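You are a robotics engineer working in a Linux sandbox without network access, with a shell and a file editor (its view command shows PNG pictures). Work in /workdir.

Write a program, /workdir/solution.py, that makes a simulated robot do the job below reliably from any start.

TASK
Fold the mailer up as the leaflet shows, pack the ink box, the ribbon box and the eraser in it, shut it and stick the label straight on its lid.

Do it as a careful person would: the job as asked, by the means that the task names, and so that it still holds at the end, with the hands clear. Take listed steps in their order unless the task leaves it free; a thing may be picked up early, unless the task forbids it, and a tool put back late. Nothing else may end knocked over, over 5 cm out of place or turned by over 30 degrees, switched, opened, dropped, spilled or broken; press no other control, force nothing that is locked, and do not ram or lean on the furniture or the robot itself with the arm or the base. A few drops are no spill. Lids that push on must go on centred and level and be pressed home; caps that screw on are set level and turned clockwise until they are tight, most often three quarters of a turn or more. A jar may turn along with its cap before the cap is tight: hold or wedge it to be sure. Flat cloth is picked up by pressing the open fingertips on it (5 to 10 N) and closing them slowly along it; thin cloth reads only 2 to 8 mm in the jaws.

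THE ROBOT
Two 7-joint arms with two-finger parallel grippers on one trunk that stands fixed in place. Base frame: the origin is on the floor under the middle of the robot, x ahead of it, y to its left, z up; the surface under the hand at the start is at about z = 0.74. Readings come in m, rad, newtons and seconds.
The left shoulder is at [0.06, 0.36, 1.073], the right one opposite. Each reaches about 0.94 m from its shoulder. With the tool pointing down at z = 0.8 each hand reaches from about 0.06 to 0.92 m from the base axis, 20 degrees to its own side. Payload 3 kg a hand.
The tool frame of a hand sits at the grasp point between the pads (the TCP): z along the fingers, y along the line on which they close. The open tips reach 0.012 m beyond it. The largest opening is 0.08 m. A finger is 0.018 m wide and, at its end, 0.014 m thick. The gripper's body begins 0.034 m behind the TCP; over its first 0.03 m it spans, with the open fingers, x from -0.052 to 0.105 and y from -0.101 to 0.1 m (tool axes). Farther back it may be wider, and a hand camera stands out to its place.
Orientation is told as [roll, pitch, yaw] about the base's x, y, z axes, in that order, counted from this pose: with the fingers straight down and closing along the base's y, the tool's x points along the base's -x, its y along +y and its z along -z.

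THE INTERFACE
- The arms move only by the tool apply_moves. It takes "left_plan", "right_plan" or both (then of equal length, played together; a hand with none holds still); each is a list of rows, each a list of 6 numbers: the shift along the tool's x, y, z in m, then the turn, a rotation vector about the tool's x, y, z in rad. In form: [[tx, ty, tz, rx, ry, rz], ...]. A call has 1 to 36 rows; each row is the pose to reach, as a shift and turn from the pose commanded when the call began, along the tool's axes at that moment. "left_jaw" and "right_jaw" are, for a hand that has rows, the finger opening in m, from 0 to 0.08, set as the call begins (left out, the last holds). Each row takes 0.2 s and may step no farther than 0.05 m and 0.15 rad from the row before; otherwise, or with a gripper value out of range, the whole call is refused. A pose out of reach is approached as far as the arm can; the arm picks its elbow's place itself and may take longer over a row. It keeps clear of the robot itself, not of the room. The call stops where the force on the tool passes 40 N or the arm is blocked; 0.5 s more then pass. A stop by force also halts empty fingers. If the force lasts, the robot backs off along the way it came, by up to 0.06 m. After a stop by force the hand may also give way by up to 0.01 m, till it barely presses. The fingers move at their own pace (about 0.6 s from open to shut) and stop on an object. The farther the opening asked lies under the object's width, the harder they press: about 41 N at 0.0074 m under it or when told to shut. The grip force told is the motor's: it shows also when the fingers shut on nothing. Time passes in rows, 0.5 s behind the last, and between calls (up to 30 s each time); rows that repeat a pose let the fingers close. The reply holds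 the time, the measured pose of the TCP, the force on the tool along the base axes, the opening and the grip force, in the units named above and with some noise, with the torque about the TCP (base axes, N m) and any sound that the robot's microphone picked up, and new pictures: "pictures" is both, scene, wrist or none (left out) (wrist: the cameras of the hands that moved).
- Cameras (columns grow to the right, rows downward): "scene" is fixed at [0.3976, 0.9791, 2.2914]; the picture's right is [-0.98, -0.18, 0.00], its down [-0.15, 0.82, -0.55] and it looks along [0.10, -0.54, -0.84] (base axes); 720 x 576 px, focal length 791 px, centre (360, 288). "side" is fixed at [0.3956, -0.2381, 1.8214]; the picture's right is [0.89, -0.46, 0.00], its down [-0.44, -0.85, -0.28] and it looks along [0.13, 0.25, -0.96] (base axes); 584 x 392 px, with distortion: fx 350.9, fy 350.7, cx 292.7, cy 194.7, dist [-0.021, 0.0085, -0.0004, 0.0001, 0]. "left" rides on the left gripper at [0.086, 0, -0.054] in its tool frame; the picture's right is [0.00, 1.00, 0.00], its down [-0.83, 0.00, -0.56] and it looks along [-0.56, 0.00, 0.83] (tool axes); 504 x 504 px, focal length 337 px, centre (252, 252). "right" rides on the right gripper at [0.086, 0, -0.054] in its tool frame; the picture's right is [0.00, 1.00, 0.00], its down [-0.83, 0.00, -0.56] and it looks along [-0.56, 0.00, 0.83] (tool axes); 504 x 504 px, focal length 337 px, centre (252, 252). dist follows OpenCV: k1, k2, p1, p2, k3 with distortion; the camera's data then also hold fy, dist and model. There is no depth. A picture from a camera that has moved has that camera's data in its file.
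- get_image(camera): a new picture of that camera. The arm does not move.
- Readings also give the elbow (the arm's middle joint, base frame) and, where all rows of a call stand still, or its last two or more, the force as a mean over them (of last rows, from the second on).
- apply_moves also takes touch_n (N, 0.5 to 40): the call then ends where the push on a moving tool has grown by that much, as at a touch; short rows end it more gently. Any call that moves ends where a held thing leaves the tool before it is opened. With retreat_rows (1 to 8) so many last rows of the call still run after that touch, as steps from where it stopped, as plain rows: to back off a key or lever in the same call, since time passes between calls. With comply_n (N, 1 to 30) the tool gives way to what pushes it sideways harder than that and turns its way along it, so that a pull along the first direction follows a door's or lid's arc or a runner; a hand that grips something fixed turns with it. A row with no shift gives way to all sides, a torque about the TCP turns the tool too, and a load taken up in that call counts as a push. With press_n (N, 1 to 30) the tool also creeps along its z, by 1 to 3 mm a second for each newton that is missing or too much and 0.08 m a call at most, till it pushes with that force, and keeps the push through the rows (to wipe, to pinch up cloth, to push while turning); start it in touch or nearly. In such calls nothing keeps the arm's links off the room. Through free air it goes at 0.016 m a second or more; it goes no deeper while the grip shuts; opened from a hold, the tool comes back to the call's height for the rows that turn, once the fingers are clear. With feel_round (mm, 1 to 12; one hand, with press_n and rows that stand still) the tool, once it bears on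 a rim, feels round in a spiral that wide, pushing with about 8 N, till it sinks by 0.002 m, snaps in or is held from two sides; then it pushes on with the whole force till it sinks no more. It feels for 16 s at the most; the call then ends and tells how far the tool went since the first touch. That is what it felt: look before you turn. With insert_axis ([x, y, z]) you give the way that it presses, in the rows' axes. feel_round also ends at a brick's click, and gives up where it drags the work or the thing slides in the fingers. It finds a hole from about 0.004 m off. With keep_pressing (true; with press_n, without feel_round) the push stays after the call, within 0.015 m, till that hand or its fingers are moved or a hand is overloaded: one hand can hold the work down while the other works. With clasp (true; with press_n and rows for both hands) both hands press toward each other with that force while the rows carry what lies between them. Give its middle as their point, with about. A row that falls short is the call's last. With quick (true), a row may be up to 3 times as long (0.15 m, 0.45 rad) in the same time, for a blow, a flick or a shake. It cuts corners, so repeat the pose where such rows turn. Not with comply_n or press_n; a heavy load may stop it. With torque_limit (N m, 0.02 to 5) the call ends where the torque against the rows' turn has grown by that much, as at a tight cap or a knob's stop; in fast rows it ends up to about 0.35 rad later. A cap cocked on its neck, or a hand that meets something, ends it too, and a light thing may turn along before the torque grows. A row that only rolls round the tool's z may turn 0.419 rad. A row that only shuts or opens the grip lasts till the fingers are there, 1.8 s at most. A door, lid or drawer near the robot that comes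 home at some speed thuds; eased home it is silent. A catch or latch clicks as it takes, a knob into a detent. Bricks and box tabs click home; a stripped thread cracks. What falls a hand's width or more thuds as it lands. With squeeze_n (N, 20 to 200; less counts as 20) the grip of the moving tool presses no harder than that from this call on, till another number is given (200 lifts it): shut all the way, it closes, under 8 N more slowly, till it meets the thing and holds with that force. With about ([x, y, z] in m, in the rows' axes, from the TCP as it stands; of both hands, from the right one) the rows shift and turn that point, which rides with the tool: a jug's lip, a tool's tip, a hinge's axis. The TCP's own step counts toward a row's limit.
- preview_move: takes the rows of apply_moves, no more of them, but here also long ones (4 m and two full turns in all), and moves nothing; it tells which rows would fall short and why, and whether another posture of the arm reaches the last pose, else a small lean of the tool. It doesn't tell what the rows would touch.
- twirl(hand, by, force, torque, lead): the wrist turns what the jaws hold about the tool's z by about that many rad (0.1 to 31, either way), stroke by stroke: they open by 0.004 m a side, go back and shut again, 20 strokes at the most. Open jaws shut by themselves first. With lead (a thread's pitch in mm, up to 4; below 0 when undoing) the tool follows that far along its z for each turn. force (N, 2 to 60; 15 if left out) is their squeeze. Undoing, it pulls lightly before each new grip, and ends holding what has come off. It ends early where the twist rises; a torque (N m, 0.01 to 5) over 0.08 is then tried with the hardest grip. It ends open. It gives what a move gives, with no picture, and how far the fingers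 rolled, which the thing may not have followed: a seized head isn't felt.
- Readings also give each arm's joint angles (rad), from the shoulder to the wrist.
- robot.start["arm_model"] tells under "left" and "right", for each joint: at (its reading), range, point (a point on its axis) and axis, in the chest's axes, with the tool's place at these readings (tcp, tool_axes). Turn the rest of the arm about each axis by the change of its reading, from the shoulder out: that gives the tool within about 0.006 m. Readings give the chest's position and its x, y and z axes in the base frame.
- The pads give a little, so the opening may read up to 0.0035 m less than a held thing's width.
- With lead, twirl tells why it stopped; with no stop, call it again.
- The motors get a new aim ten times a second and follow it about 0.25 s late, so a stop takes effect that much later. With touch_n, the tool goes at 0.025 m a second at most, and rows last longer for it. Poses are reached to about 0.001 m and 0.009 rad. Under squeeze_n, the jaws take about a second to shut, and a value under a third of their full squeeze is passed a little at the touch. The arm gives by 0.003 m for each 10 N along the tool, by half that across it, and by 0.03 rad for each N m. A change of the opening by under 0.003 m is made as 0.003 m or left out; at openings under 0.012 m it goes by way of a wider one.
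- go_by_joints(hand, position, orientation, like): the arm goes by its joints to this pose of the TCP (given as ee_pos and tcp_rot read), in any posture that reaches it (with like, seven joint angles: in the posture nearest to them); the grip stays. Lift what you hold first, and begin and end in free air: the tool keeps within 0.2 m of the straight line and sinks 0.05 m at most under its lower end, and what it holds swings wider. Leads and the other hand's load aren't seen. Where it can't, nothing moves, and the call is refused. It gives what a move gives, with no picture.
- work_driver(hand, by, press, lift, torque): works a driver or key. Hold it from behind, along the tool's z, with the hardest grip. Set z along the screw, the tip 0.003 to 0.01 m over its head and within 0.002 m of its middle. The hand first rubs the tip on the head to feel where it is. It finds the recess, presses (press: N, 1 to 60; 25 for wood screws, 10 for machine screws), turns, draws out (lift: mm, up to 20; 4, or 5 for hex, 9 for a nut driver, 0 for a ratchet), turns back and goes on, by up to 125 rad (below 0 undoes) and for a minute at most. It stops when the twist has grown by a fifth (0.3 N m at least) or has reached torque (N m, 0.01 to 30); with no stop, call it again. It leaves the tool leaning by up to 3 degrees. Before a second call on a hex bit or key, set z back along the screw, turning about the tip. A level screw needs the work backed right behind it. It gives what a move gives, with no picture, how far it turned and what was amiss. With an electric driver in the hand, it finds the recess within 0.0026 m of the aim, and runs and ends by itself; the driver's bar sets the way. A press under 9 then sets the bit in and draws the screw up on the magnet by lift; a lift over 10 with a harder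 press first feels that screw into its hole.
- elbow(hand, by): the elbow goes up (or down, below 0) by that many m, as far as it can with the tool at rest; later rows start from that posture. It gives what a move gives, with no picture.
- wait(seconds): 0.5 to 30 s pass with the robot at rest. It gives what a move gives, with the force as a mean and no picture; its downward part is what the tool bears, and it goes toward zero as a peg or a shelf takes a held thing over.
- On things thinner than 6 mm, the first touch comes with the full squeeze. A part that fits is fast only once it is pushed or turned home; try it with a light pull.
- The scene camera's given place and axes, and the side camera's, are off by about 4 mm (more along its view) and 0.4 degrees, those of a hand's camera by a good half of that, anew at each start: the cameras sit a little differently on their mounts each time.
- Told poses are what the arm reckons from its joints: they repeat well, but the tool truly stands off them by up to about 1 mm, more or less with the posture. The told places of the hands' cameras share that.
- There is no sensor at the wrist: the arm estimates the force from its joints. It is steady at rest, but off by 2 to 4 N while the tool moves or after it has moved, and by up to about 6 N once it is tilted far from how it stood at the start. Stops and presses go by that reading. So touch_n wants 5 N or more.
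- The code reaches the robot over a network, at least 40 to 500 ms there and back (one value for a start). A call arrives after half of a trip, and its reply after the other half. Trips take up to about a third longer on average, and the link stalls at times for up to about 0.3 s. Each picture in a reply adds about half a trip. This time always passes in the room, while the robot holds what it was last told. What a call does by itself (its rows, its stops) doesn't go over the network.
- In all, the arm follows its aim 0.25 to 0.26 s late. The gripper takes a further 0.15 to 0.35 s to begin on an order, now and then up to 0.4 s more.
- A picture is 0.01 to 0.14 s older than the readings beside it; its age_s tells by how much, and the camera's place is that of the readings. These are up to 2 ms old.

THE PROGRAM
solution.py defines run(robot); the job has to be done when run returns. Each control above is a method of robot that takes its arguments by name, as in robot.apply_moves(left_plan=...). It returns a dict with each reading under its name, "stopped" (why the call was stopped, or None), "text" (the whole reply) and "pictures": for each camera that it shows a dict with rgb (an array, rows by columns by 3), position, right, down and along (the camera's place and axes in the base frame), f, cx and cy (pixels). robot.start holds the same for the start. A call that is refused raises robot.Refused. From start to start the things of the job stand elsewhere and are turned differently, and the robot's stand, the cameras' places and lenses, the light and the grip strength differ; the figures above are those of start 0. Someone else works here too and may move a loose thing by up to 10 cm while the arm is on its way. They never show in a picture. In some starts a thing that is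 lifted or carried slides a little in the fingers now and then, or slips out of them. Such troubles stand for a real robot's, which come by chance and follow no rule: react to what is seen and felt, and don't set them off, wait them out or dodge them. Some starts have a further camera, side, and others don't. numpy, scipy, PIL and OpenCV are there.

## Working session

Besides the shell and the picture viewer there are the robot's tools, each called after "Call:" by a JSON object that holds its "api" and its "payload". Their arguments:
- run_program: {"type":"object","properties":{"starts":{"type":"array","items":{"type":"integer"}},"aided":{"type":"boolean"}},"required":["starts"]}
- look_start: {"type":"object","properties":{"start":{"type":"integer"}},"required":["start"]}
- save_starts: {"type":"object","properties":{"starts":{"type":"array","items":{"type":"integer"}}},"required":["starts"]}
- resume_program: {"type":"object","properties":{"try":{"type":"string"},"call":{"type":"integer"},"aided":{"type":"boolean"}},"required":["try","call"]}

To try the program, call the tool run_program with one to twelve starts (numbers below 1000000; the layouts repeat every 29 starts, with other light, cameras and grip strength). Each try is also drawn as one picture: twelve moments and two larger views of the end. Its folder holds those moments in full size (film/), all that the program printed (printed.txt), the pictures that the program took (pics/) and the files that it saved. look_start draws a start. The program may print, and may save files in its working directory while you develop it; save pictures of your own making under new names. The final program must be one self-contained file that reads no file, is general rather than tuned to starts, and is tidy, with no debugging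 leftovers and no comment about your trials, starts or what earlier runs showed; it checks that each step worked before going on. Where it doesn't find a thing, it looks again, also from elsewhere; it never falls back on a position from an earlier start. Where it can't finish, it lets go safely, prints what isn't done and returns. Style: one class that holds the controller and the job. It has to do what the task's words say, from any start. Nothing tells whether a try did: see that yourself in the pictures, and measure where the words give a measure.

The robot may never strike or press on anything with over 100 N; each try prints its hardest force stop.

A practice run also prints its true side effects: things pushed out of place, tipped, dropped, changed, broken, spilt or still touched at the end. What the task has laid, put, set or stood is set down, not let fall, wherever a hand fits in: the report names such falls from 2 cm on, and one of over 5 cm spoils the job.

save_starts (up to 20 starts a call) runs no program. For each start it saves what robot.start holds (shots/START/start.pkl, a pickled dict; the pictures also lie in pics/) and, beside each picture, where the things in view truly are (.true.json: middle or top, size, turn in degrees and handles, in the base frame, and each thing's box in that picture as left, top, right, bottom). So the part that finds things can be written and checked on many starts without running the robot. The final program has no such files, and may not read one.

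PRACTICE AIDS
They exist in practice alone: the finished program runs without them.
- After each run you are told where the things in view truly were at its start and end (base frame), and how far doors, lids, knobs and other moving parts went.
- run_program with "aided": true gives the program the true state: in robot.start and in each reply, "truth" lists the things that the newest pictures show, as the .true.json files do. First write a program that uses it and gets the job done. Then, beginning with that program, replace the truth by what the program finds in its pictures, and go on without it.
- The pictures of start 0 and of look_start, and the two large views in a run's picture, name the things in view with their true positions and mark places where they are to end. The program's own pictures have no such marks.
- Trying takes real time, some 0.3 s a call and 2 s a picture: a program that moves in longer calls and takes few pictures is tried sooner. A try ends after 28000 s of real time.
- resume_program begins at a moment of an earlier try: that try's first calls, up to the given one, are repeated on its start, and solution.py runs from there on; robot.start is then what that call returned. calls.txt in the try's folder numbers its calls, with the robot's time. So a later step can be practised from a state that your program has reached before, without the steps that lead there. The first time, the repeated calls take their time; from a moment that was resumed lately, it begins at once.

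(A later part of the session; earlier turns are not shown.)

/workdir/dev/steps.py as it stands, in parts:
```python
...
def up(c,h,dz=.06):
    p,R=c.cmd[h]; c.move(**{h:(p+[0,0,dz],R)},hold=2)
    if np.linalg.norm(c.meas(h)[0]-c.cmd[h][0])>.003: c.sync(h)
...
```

```bash
cd /workdir; cat dev/model.py; cat dev/layouts.py; cat dev/fk.py; cat dev/mont.py; cat dev/last.sh; cat solution.py; nproc; free -g; python3 -c "import cv2, scipy, numpy; print(cv2.__version__, scipy.__version__, numpy.__version__)"
```

```text
import numpy as np, cv2
from scipy.spatial.transform import Rotation as Rot
D=np.pi/180
def mir(p): return p+[(-x,y) for x,y in p[::-1]]
P={'base':(None,None,None,mir([(93.3,-51.5),(93.3,51.5)])),
 'F':('base',(0,-51.5),(0,-1),mir([(90,-51.5),(90,-107.5),(11,-107.5),(7,-99),(0,-96.5)])),
 'B':('base',(0,51.5),(0,1),mir([(90,51.5),(90,108.3)])),
 'lid':('B',(0,108.3),(0,1),mir([(82,108.3),(82,208)])),
 'tuck':('lid',(0,208),(0,1),mir([(76.5,208),(76.5,236),(71,250),(56.5,256)]))}
for n,s in(('L',-1),('R',1)):
    ear=[(90,105),(113,103.5),(136,89),(136,58),(132.5,54),(90,54)]
    P[n+'fe']=('F',(s*90,0),(s,0),[(s*x,-y) for x,y in ear]); P[n+'be']=('B',(s*90,0),(s,0),[(s*x,y) for x,y in ear])
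    P[n+'w']=('lid',(s*82,0),(s,0),[(s*x,y) for x,y in[(82,110.5),(100,117),(115,131),(128.5,153),(128.5,183),(82,199)]])
    q=lambda a,b,w0,w1:[(s*a,-w0),(s*b,-w1),(s*b,w1),(s*a,w0)]
    P[n+'o']=('base',(s*93.3,0),(s,0),q(93.3,150.4,52.5,52.5)); P[n+'t']=(n+'o',(s*150.4,0),(s,0),q(150.4,157.1,50,50)); P[n+'i']=(n+'t',(s*157.1,0),(s,0),q(157.1,210,48.5,45))
def frames(A):
    T={}
    for n,(par,hp,out,poly) in P.items():
        if par is None: T[n]=np.eye(4); continue
        ax=np.cross([*out,0],[0,0,1]); R=Rot.from_rotvec(ax*A.get(n,0)*D).as_matrix(); p=np.array([*hp,1.5])
        M=np.eye(4); M[:3,:3]=R; M[:3,3]=p-R@p; T[n]=T[par]@M
    return T
def pt(A,n,x,y,z=1.5): return (frames(A)[n]@[x,y,z,1])[:3]
def polys(A):
    T=frames(A); return {n:np.array([(T[n]@[x,y,1.5,1])[:3] for x,y in P[n][3]]) for n in P}
def hand(tip,R,op):
    "boxes in tool frame relative to the tip (z negative = up)"
    o=op/2; B={'palm':(-25,25,-101,101,-113,-47),'hous':(-52,-25,-18,18,-99,-59),'cam':(72,105,-17,17,-88,-52),'l7':(-42,42,-42,42,-260,-113)}
    for s in(1,-1):
        B['tip%d'%s]=(-9,9,*sorted((s*o,s*(o+14))),-18,0); B['fin%d'%s]=(-10,10,*sorted((s*o,s*(o+22))),-47,-18)
    return {k:(np.array(tip,float),R,np.array(v,float).reshape(3,2)) for k,v in B.items()}
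def corners(b):
    t,R,v=b; return np.array([t+R@[x,y,z] for x in v[0] for y in v[1] for z in v[2]])
def bdist(b,pts):
    t,R,v=b; q=(pts-t)@R; d=np.maximum(v[:,0]-q,q-v[:,1])
    return (np.linalg.norm(np.maximum(d,0),axis=1)+np.minimum(d.max(1),0)).min()
def samp(poly,n=9):
    c=poly.mean(0); E=np.concatenate([np.linspace(a,b,max(2,int(np.linalg.norm(a-b)/4))) for a,b in zip(poly,np.roll(poly,1,0))])
    return np.concatenate([c+(E-c)*f for f in np.linspace(.1,1,n)])
def bsamp(b):
    t,R,v=b; g=np.stack(np.meshgrid(*[np.linspace(*w,max(2,int((w[1]-w[0])/8))) for w in v]),-1).reshape(-1,3); return t+g@R.T
def near(A,hands,lim=4):
    out=[]; S={n:samp(p) for n,p in polys(A).items()}
    for hn,Hh in hands.items():
        for k,b in Hh.items():
            z=corners(b)[:,2].min()
            if z<lim and k[:3]!='tip': out.append(f'{hn}.{k}-table{z:.0f}')
            for n,s in S.items():
                d=bdist(b,s)-1.5
                if d<lim: out.append(f'{hn}.{k}-{n}:{d:.0f}')
    if len(hands)==2:
        a,b=hands.values()
        d=min((bdist(x,bsamp(y)),k,l) for k,x in a.items() for l,y in b.items())
        if d[0]<12: out.append('HH %.0f %s %s'%d)
    return out
def draw(A,hands,views=((0,0),(-90,0),(-50,35)),S=1.0,W=400,Hh=300):
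    ims=[]
    for az,el in views:
        v=np.array([np.cos(az*D)*np.cos(el*D),np.sin(az*D)*np.cos(el*D),np.sin(el*D)]); r=np.array([-np.sin(az*D),np.cos(az*D),0]); u=np.cross(v,r)
        im=np.full((Hh,W,3),255,np.uint8); c=np.array([0,40,90]); F=[]
        for n,p in polys(A).items(): F.append((p,(90,150,200)))
        for hn,h in hands.items():
            for b in h.values():
                C=corners(b)
                for f in((0,1,3,2),(4,5,7,6),(0,1,5,4),(2,3,7,6),(0,2,6,4),(1,3,7,5)): F.append((C[list(f)],(230,200,200) if hn[0]=='l' else (200,230,200)))
        for p,col in sorted(F,key=lambda f:f[0].mean(0)@v):
            q=np.int32(np.c_[W/2+S*(p-c)@r,Hh/2-S*(p-c)@u]); cv2.fillPoly(im,[q],col); cv2.polylines(im,[q],True,(0,0,0))
        for n,p in polys(A).items(): cv2.polylines(im,[np.int32(np.c_[W/2+S*(p-c)@r,Hh/2-S*(p-c)@u])],True,(0,0,160))
        ims.append(im)
    return np.hstack(ims)
import json,glob,numpy as np,pickle
def truth(s):
    T={}
    for f in glob.glob(f'/workdir/shots/{s}/pics/*.true.json'):
        t=json.load(open(f))
        for o in (t if isinstance(t,list) else t.get('things',t)): T[o['name']]=o
    return T
if __name__=='__main__':
    for s in range(29):
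        T=truth(s); f=lambda n:('%.2f %5.2f %4d'%(*T[n]['centre'][:2],T[n]['yaw']) if n in T else '      -        ')
        print('%2d'%s,'M',f('mailer'),'|F',f('label feeder'),'|Lf',f('leaflet'),'|i',f('ink box'),'|r',f('ribbon box'),'|e',f('eraser'),[n for n in T if not n.startswith('mailer') and n not in('label feeder','leaflet','ink box','ribbon box','eraser','label')])
    print(truth(16)['leaflet'])
import pickle,numpy as np,json,sys
from scipy.spatial.transform import Rotation as Rot
def fk(m,q):
    R=np.eye(3); t=np.zeros(3); P=[]
    for p0,a0,at,a in zip(m['point'],m['axis'],m['at'],q):
        p=R@np.array(p0)+t; ax=R@np.array(a0); P.append((p,ax))
        Q=Rot.from_rotvec(ax*(a-at)).as_matrix(); R=Q@R; t=Q@(t-p)+p
    return P,R@np.array(m['tcp'])+t,R
if __name__=='__main__':
    s=pickle.load(open('/workdir/shots/16/start.pkl','rb')); n,ql,qr=json.loads(open(sys.argv[1]).readlines()[-1])
    for h,q in(('left',ql),('right',qr)):
        m=s['arm_model'][h]; P,t,R=fk(m,q); print(h,[np.round(p+s['chest position'],2).tolist() for p,a in P[2:]],np.round(t+s['chest position'],3))
import sys,glob,os
from PIL import Image,ImageDraw
# usage: mont.py pattern cols width [run]
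runs=sorted(glob.glob('/workdir/runs/*'),key=lambda p:int(os.path.basename(p).split('_')[0]))
d=runs[-1] if len(sys.argv)<5 else [r for r in runs if int(os.path.basename(r).split('_')[0])==int(sys.argv[4])][0]
fs=[]
for p in sys.argv[1].split(','): fs+=sorted(glob.glob(d+'/'+p+'.png'))
fs=[f for f in fs if '/000_' not in f]
n=int(sys.argv[2]); w=int(sys.argv[3]); ims=[Image.open(f).convert('RGB') for f in fs]
h=max(int(w*i.height/i.width) for i in ims)
W=Image.new('RGB',(w*n,h*((len(ims)+n-1)//n)))
for k,(f,i) in enumerate(zip(fs,ims)):
    i=i.resize((w,int(w*i.height/i.width)),Image.LANCZOS); ImageDraw.Draw(i).text((3,3),os.path.basename(f),fill=(255,255,0)); W.paste(i,(w*(k%n),h*(k//n)))
W.save('/workdir/tmp/a.png'); print(d,len(fs))
#!/bin/bash
d=$(ls -d /workdir/runs/* | tail -${1:-1} | head -1); echo $d; cat $d/printed.txt
import sys; sys.path.insert(0,'/workdir/dev')
from steps import *
def run(robot):
    c=C(robot); c.load(75)
    c.Mo=np.array([.462,.0845,.74]); c.MR=Rz(-81.6); R=H(0,0,-45); x=20
    c.goj('left',([x-40,150,220],H(90,20)),[.3,.4,.1,1.9,0,1.,-2.7]); c.m(left=[([x,150,130],H(90,35))],left_jaw=.02)
    c.m(right=[([150,-20,200],R),([x,-3,150],R),([x,-3,115],R)],hold=3); lab(c,'over'); c.pic('left')
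    for y,z in((-3,107),(-8,98),(-15,86),(-21,75),(-22,71)):
        c.m(right=[([x,y,z],R)],step=.003,hold=2); lab(c,z)
    c.pic('left')
    c.m(left=[([x,50,85],H(90,35)),([x,27,72],H(90,35))]); c.m(left=[([x,27,62],H(90,35))],step=.002,hold=2); lab(c,'press','left'); c.pic('scene')
    c.m(right=[([x,-22,73],R)],right_jaw=.006,hold=4); lab(c,'open'); c.pic('right')
    for y,z in((-28,77),(-36,80),(-46,84),(-70,100)):
        c.m(right=[([x,y,z],R)],step=.003,hold=2); lab(c,y); c.pic('right')
    c.m(left=[([x,27,75],H(90,35)),([x,100,130],H(90,35))],pictures='both'); lab(c,'up','left')
2
               total        used        free      shared  buff/cache   available
Mem:               3           0           3           0           0           3
Swap:              0           0           0
4.12.0 1.16.1 2.3.5
```

```bash
cd /workdir; python3 dev/layouts.py; cat dev/tops.py; ls tmp runs/072_start16 runs/072_start16/pics | head -80
```

```text
 0 M 0.45 -0.01  -80 |F 0.67 -0.29 -115 |Lf       -         |i 0.53  0.40  -47 |r 0.71  0.15 -104 |e 0.53 -0.41  136 []
 1 M 0.39 -0.03  -96 |F 0.56 -0.28 -121 |Lf       -         |i 0.60  0.28  -81 |r 0.39  0.29  144 |e 0.39 -0.31  104 []
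 2 M 0.48  0.05   28 |F 0.41 -0.29  -88 |Lf       -         |i 0.42  0.41  -11 |r 0.55  0.34   27 |e 0.31 -0.22 -180 []
 3 M 0.56  0.04  -76 |F       -         |Lf       -         |i 0.47  0.30 -122 |r 0.59  0.36  146 |e 0.47 -0.36 -115 []
 4 M 0.41 -0.05   19 |F 0.42 -0.36  -82 |Lf       -         |i 0.36  0.31  -81 |r 0.54  0.19  159 |e 0.34 -0.25  -28 []
 5 M 0.34  0.10  -89 |F 0.59 -0.16  -73 |Lf 0.78  0.03  -88 |i 0.60  0.30  147 |r 0.45  0.39  -24 |e 0.38 -0.29   -8 []
 6 M 0.47 -0.05  -80 |F 0.52 -0.36 -122 |Lf       -         |i 0.68  0.28  176 |r 0.64  0.17 -150 |e 0.39 -0.41 -149 []
 7 M 0.36  0.06 -100 |F       -         |Lf 0.83 -0.10  -77 |i 0.33  0.32   30 |r 0.57  0.29 -138 |e 0.33 -0.27  105 []
 8 M 0.50 -0.03   10 |F 0.66 -0.22  -61 |Lf       -         |i 0.37  0.26 -153 |r 0.60  0.25   99 |e 0.40 -0.20  -88 []
 9 M 0.42  0.10 -119 |F 0.58 -0.30  -92 |Lf       -         |i 0.37  0.34  -69 |r 0.67  0.22  102 |e 0.40 -0.31 -136 []
10 M 0.55  0.08  171 |F 0.73 -0.22 -120 |Lf       -         |i 0.40  0.27  -20 |r 0.54  0.28  -94 |e 0.42 -0.37   63 []
11 M 0.53 -0.02   81 |F 0.73 -0.30 -116 |Lf       -         |i 0.43  0.27  -32 |r 0.55  0.26 -162 |e 0.48 -0.30 -165 []
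12 M 0.55  0.06   76 |F 0.53 -0.28  -63 |Lf       -         |i 0.44  0.41  161 |r 0.49  0.31 -142 |e 0.40 -0.23  -19 []
13 M 0.44  0.01 -114 |F 0.58 -0.34 -121 |Lf       -         |i 0.41  0.34 -128 |r 0.63  0.24  126 |e 0.56 -0.21   24 []
14 M 0.49  0.11  155 |F 0.58 -0.21 -124 |Lf       -         |i 0.53  0.39   -8 |r 0.37  0.34   57 |e 0.43 -0.22   18 []
15 M 0.64 -0.08  -13 |F 0.72 -0.31 -111 |Lf       -         |i 0.47  0.26  158 |r 0.47  0.09 -119 |e 0.55 -0.28   77 []
16 M 0.45 -0.01  -85 |F 0.69 -0.25  -79 |Lf 0.88 -0.06  -95 |i 0.58  0.26 -146 |r 0.61  0.39   67 |e 0.57 -0.34  -16 []
17 M 0.51  0.06 -177 |F 0.57 -0.31  -90 |Lf       -         |i 0.39  0.25   12 |r 0.54  0.37  109 |e 0.38 -0.30   40 []
18 M 0.45 -0.08  -54 |F 0.57 -0.39  -76 |Lf       -         |i 0.52  0.30  -77 |r 0.59  0.18  103 |e 0.36 -0.42  -57 []
19 M 0.51 -0.15 -111 |F 0.68 -0.42  -75 |Lf       -         |i 0.47  0.30  147 |r 0.42  0.11  -18 |e 0.51 -0.45 -138 []
20 M 0.68  0.07   75 |F 0.54 -0.30  -57 |Lf       -         |i 0.43  0.38 -138 |r 0.68  0.36  106 |e 0.42 -0.15  -71 []
21 M 0.46 -0.05  -19 |F 0.52 -0.41  -74 |Lf       -         |i 0.43  0.29 -175 |r 0.60  0.25  -90 |e 0.61 -0.28   -3 []
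22 M 0.47 -0.06  -82 |F 0.41 -0.41  -88 |Lf       -         |i 0.33  0.28   89 |r 0.52  0.22  -14 |e 0.29 -0.27 -151 []
23 M 0.48  0.02  -17 |F 0.58 -0.20 -108 |Lf       -         |i 0.53  0.38   -5 |r 0.39  0.36  154 |e 0.43 -0.19   58 []
24 M 0.35 -0.11  -74 |F 0.55 -0.30  -70 |Lf       -         |i 0.37  0.19   75 |r 0.52  0.14  113 |e 0.24 -0.31   71 []
25 M 0.55 -0.06  163 |F 0.62 -0.35  -55 |Lf       -         |i 0.45  0.16  -66 |r 0.54  0.20   79 |e 0.40 -0.31  125 []
26 M 0.33  0.09 -101 |F 0.56 -0.17  -93 |Lf       -         |i 0.45  0.40   92 |r 0.62  0.31 -163 |e 0.34 -0.24  115 []
27 M 0.41  0.07 -140 |F 0.52 -0.25 -107 |Lf       -         |i 0.43  0.34   23 |r 0.60  0.35  -35 |e 0.30 -0.21   48 []
28 M 0.46  0.00 -123 |F 0.60 -0.28 -122 |Lf       -         |i 0.40  0.28  -74 |r 0.54  0.27   31 |e 0.40 -0.28  147 []
{'name': 'leaflet', 'centre': [0.882, -0.057, 0.873], 'size': [0.42, 0.193, 0.265], 'yaw': -95.0, 'tilt': 0, 'foot_top_z': [0.74, 1.005], 'box': [0, 246, 196, 504]}
import sys; sys.path.insert(0,'/workdir/dev')
from layouts import *; import cv2,model
def proj(c,P):
    d=P-np.array(c['position']); z=d@np.array(c['along']); x=d@np.array(c['right'])/z; y=d@np.array(c['down'])/z
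    if 'dist' in c:
        k1,k2,p1,p2,k3=c['dist'][:5]; r=x*x+y*y; g=1+k1*r+k2*r*r+k3*r**3; x,y=x*g+2*p1*x*y+p2*(r+2*x*x),y*g+p1*(r+2*y*y)+2*p2*x*y
    uv=np.stack([c['cx']+c['f']*x,c['cy']+c.get('fy',c['f'])*y],-1); uv[z<=0]=-9; return uv
s=.0042; X,Y=np.meshgrid(np.arange(1.12,.1,-s),np.arange(.66,-.66,-s),indexing='ij'); P=np.stack([X,Y,0*X+.74],-1)
px=lambda p:np.int32(np.c_[(.66-p[:,1])/s,(1.12-p[:,0])/s]); ims=[]
for k in range(29):
    S=pickle.load(open(f'/workdir/shots/{k}/start.pkl','rb')); im=np.zeros((*X.shape,3),np.uint8)
    for n in('left','right','side','scene'):
        if n in S['pictures']:
            c=S['pictures'][n]; uv=proj(c,P).astype(np.float32); r=cv2.remap(c['rgb'],uv[...,0],uv[...,1],cv2.INTER_AREA); m=r.sum(2)>0; im[m]=r[m]
    T=truth(k); m=T['mailer']; a=np.radians(m['yaw']); R=np.array([[np.cos(a),-np.sin(a)],[np.sin(a),np.cos(a)]])
    for p in model.polys({}).values(): cv2.polylines(im,[px(p[:,:2]/1000@R.T+m['centre'][:2])],True,(255,0,0))
    for n,col in(('label feeder',(0,0,0)),('label',(255,255,255)),('ink box',(0,0,255)),('ribbon box',(255,255,0)),('eraser',(255,0,255))):
        if n in T:
            m=T[n]; a=np.radians(m['yaw']); R=np.array([[np.cos(a),-np.sin(a)],[np.sin(a),np.cos(a)]]); cv2.polylines(im,[px(np.array([[1,1],[1,-1],[-1,-1],[-1,1]])*m['size'][:2]/2@R.T+m['centre'][:2])],True,col)
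    for x in(.2,.4,.6,.8,1.): cv2.line(im,(0,int((1.12-x)/s)),(12,int((1.12-x)/s)),(0,255,0))
    cv2.putText(im,str(k),(15,15),0,.55,(0,255,0),2); ims.append(im)
ims.append(0*im); cv2.imwrite('/workdir/tmp/a.png',np.vstack([np.hstack(ims[i:i+6]) for i in range(0,30,6)])[:,:,::-1])
runs/072_start16:
calls.txt
film
film.png
log.txt
pics
printed.txt
q.txt
solution.py
states.pkl

runs/072_start16/pics:
285_scene.json
285_scene.png
300_scene.json
300_scene.png

tmp:
a.png
b.png
geo.py
m0.png
m12.png
m18.png
m24.png
m6.png
t.py
```

View /workdir/start0/pics/000_scene.png

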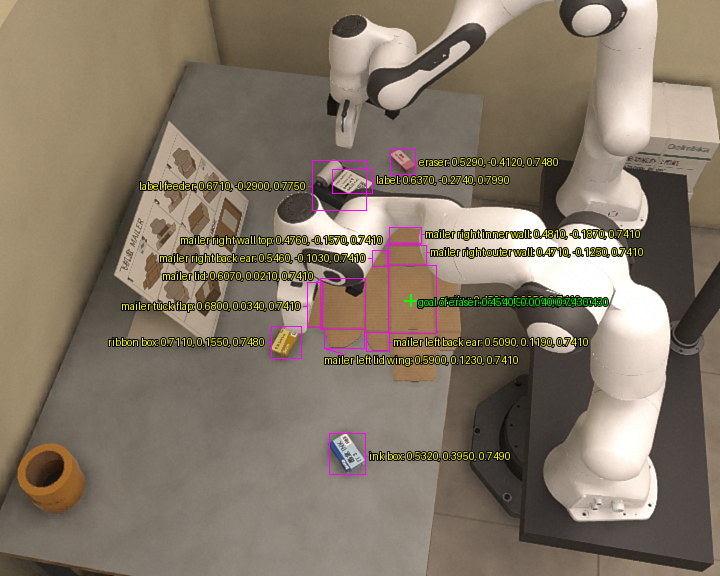

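```bash
cd /workdir; for d in runs/*; do n=$(ls $d/pics 2>/dev/null | grep -c -E '(left|right).png'); [ $n -gt 2 ] && echo -n "$(basename $d):$n "; done; echo; python3 - <<'E'
from PIL import Image
import glob
fs=[f'/workdir/shots/{k}/pics/000_{h}.png' for k in (1,2,5,10,11,15,20,21,24,26) for h in('left','right')]
W=Image.new('RGB',(5*300,4*300))
for i,f in enumerate(fs): W.paste(Image.open(f).convert('RGB').resize((300,300)),(300*(i%5),300*(i//5)))
W.save('tmp/a.png')
E
```

```text
003_start0:7 006_start1:10 007_start1:4 008_start1:4 009_start1:3 010_start1:3 011_start1:3 012_start16:4 013_start16:4 014_start16:4 015_start16:4 016_start16:5 017_start16:5 018_start16:4 019_start16:4 020_start16:4 021_start16:4 022_start16:4 023_start16:4 024_start16:4 025_start16:4 026_start16:4 027_start16:4 028_start16:4 029_start16:4 030_start16:4 074_start16:10 075_start16:5 077_start16:8 
```

View /workdir/tmp/a.png

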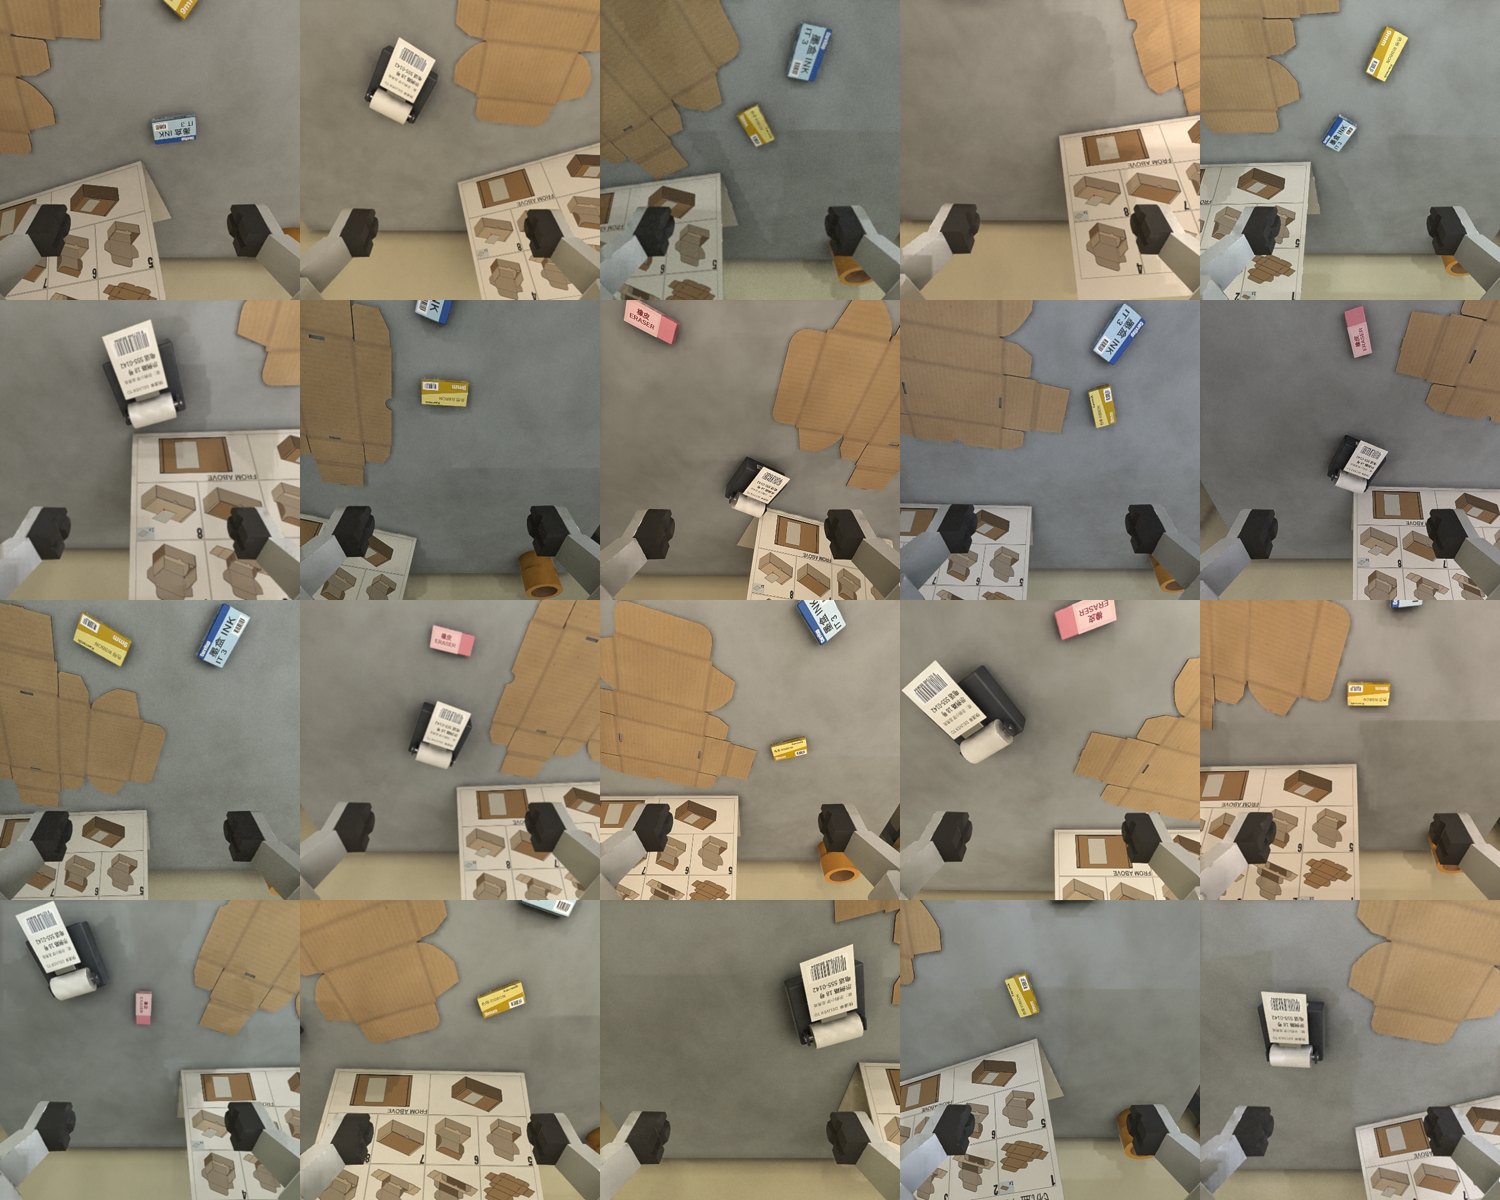

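```bash
cd /workdir; for r in 064 065 066 067 068 069 070 071 072 073 074 075 076 077; do d=$(ls -d runs/${r}_*); echo $r $(stat -c %y $d/solution.py | cut -c12-19) $(stat -c %y $d/printed.txt | cut -c12-19) $(stat -c %y $d/film.png | cut -c12-19) $(tail -1 $d/calls.txt | cut -c1-80); done; head -c 900 runs/072_start16/calls.txt; cat runs/077_start16/pics/$(ls runs/077_start16/pics | grep right.json | head -1)
```

```text
064 17:07:16 17:08:02 00:00:00 187 419.1 s apply_moves
065 17:16:00 17:16:33 00:00:00 193 433.6 s apply_moves
066 17:18:44 17:19:01 00:00:00 197 443.0 s apply_moves
067 17:19:52 17:20:21 00:00:00 204 459.2 s apply_moves
068 17:22:03 17:22:42 00:00:00 212 473.7 s get_image
069 17:25:44 17:26:03 00:00:00 215 483.8 s apply_moves
070 17:26:37 17:26:53 00:00:00 225 498.4 s apply_moves
071 17:29:06 17:29:13 00:00:00 212 481.5 s apply_moves
072 17:29:49 17:30:24 00:00:00 237 528.9 s get_image
073 17:31:28 17:32:09 00:00:00 241 543.8 s apply_moves
074 17:33:38 17:33:54 00:00:00 251 562.9 s get_image
075 17:34:30 17:34:46 00:00:00 252 562.4 s get_image
076 17:35:48 17:36:07 00:00:00 252 568.4 s apply_moves
077 17:37:11 17:37:46 00:00:00 275 598.3 s apply_moves
1 2.0 s apply_moves
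2 6.9 s apply_moves
3 10.5 s apply_moves
4 14.3 s apply_moves
5 16.1 s apply_moves
6 17.9 s apply_moves
7 20.2 s apply_moves
8 22.8 s apply_moves
9 24.0 s apply_moves
10 25.6 s apply_moves
11 27.1 s apply_moves
12 28.8 s apply_moves
13 30.2 s apply_moves
14 31.6 s apply_moves
15 34.0 s apply_moves
16 36.3 s apply_moves
17 40.1 s apply_moves
18 43.5 s apply_moves
19 46.9 s apply_moves
20 49.7 s apply_moves
21 51.4 s apply_moves
22 57.1 s apply_moves
23 58.7 s apply_moves
24 61.1 s apply_moves
25 63.4 s apply_moves
26 65.2 s apply_moves
27 67.4 s apply_moves
28 68.6 s apply_moves
29 74.2 s apply_moves
30 76.0 s apply_moves
31 77.5 s apply_moves
32 79.1 s apply_moves
33 80.5 s apply_moves
34 84.3 s apply_moves
35 85.7 s apply_moves
36 88.7 s apply_moves
37 90.8 s apply_moves
38 92.4 s apply_moves
39 93.8 s apply_moves
40 95.2 s apply_moves
41 96.5 s apply_moves
42 98.9 s{"position": [0.4088, -0.0304, 0.8588], "right": [-0.6988, -0.1082, -0.7071], "down": [-0.5152, 0.7619, 0.3926], "along": [0.4963, 0.6386, -0.5881], "f": 337.1, "cx": 252.0, "cy": 252.0, "age_s": 0.029}
```

```bash
mkdir -p /workdir/src && cd /workdir
cat > src/a_head.py <<'E'
"""Folds the mailer, packs it, shuts it and labels it.

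Lengths are in mm and angles in degrees. A hand's pose is a 4x4 matrix with the tool's axes
and its origin between the fingertips. The mailer's frame has its origin under the middle of
the base panel, y toward the lid and z up.
"""
import re

import cv2
import numpy as np
from scipy.spatial.transform import Rotation

TABLE = 740.0
TIP = 12.0
HANDS = ('left', 'right')
DOWN = np.diag([1.0, -1.0, -1.0])
CAMERA = np.array([86.0, 0.0, -54.0 - TIP])
CAMERA_AXIS = np.array([-0.56, 0.0, 0.83])
POSTURE = [0.2, 0.3, 0.05, 1.95, 0.0, 1.0]


def cos(degrees):
    return np.cos(np.radians(degrees))


def sin(degrees):
    return np.sin(np.radians(degrees))


def rot(axis, degrees):
    """The turn about the axis 'x', 'y' or 'z'."""
    return Rotation.from_euler(axis, degrees, degrees=True).as_matrix()


def pose(point, turn=np.eye(3), at=(0, 0, 0)):
    """The pose with this turn whose own point `at` lies at `point`."""
    matrix = np.eye(4)
    matrix[:3, :3] = turn
    matrix[:3, 3] = np.asarray(point, float) - turn @ np.asarray(at, float)
    return matrix


def hand(azimuth, lean=0, roll=0):
    """Fingers down, camera toward `azimuth`; the body leans that way and rolls to its left."""
    return rot('z', azimuth) @ rot('y', lean) @ rot('x', -roll) @ DOWN


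def flat(x, y, yaw):
    """A frame on the table."""
    return pose([x, y, TABLE], rot('z', yaw))


def apply(matrix, points):
    return np.asarray(points, float) @ matrix[:3, :3].T + matrix[:3, 3]


def wrap(degrees, period=360):
    return (degrees + period / 2) % period - period / 2


class MailerJob:
    """The controller of both arms and the job that they do."""

    def __init__(self, robot):
        self.robot = robot
        self.reading = robot.start
        self.aim = {name: self.measured(name) for name in HANDS}
        self.jaw = {}

E
cat > src/b_motion.py <<'E'
    # ---------------------------------------------------------------- moving

    def measured(self, name):
        turn = Rotation.from_euler('xyz', self.reading[name + '_tcp_rot']).as_matrix() @ hand(180)
        return pose(1000 * np.array(self.reading[name + '_ee_pos']), turn, (0, 0, -TIP))

    def rows(self, name, poses):
        """The poses as rows of apply_moves."""
        shift = pose([0, 0, -TIP])
        start = np.linalg.inv(self.aim[name] @ shift)
        steps = [start @ target @ shift for target in poses]
        return [[*(step[:3, 3] / 1000).tolist(), *Rotation.from_matrix(step[:3, :3]).as_rotvec().tolist()]
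                for step in steps]

    def subdivide(self, paths, step, turn):
        """Paths of equal length whose rows are at most `step` mm and `turn` degrees apart."""
        legs = max(len(path) for path in paths.values())
        paths = {name: [self.aim[name], *path, *[path[-1]] * (legs - len(path))] for name, path in paths.items()}
        result = {name: [] for name in paths}
        for leg in range(legs):
            ends = {name: (path[leg], path[leg + 1]) for name, path in paths.items()}
            turns = {name: Rotation.from_matrix(a[:3, :3].T @ b[:3, :3]) for name, (a, b) in ends.items()}
            count = max(max(np.linalg.norm(b[:3, 3] - a[:3, 3]) / step, np.degrees(turns[name].magnitude()) / turn)
                        for name, (a, b) in ends.items())
            count = max(1, int(np.ceil(count - 1e-6)))
            for name, (a, b) in ends.items():
                for part in np.arange(1, count + 1) / count:
                    result[name].append(pose(a[:3, 3] + part * (b[:3, 3] - a[:3, 3]),
                                             a[:3, :3] @ (turns[name] ** part).as_matrix()))
        return result

    def move(self, paths, step=30, turn=7, rest=1, jaws=None, **options):
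        """Takes the hands through their poses. Returns whether a touch that was asked for ended it."""
        paths = {name: path + [path[-1]] * rest for name, path in self.subdivide(paths, step, turn).items()}
        orders = {}
        for name, opening in (jaws or {}).items():
            if self.jaw.get(name) != opening:
                self.jaw[name], orders[name + '_jaw'] = opening, opening / 1000
        while any(paths.values()):
            plans = {name: self.rows(name, path[:22]) for name, path in paths.items()}
            count = len(next(iter(plans.values())))
            self.reading = self.robot.apply_moves(**{name + '_plan': rows for name, rows in plans.items()},
                                                  **orders, **options)
            orders, stop = {}, self.reading['stopped']
            short = 'out of reach' in self.reading['text']
            for name, path in paths.items():
                self.aim[name] = self.measured(name) if stop or short else path[count - 1]
            if stop and 'as was asked' in stop:
                return True
            if stop and 'left the tool' in stop:
                count = int(re.search(r'row (\d+)', stop).group(1)) - 1
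            elif stop or short:
                raise RuntimeError(stop or 'a pose is out of reach')
            paths = {name: path[count:] for name, path in paths.items()}
        return False

    def viewpoint(self, target, turn, distance):
        """The pose from which the hand's camera looks at `target`."""
        return pose(target, turn, CAMERA + distance * CAMERA_AXIS)

E
cat > tmp/probe.py <<'E'

import pickle
def run(robot):
    j=MailerJob(robot); data=[]; T={}
    def shot(tag):
        r=robot.apply_moves(left_plan=[[0]*6],right_plan=[[0]*6],pictures='wrist'); j.reading=r
        for t in r['truth']: T[t['name']]=t
        data.append((tag,{n:r['pictures'][n] for n in HANDS},{k:v for k,v in r.items() if k not in('pictures','truth')}))
        print(tag,r['clock'],np.round(r['left_joint angles'],1),np.round(r['right_joint angles'],1))
    for t in robot.start['truth']: T[t['name']]=t
    for x,lean in((350,-20),(560,-30)):
        j.move({n:[pose([x,s*220,1250],hand(180,lean),CAMERA)] for n,s in(('left',1),('right',-1))},step=45,rest=1,jaws={'left':80,'right':80}); shot('s')
    m=T['mailer']; c=apply(flat(m['centre'][0]*1000,m['centre'][1]*1000,m['yaw']),[0,45,0])
    for az,lean,d in((100,0,380),(170,-10,300)):
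        j.move({n:[j.viewpoint(c+[0,s*(150 if az>120 else 20),0],hand(s*az,lean),d)] for n,s in(('left',1),('right',-1))},step=45,rest=1); shot('c')
    pickle.dump((data,T),open('survey.pkl','wb'))
E
cat src/a_head.py src/b_motion.py tmp/probe.py > solution.py
```

```text
(no output)
```

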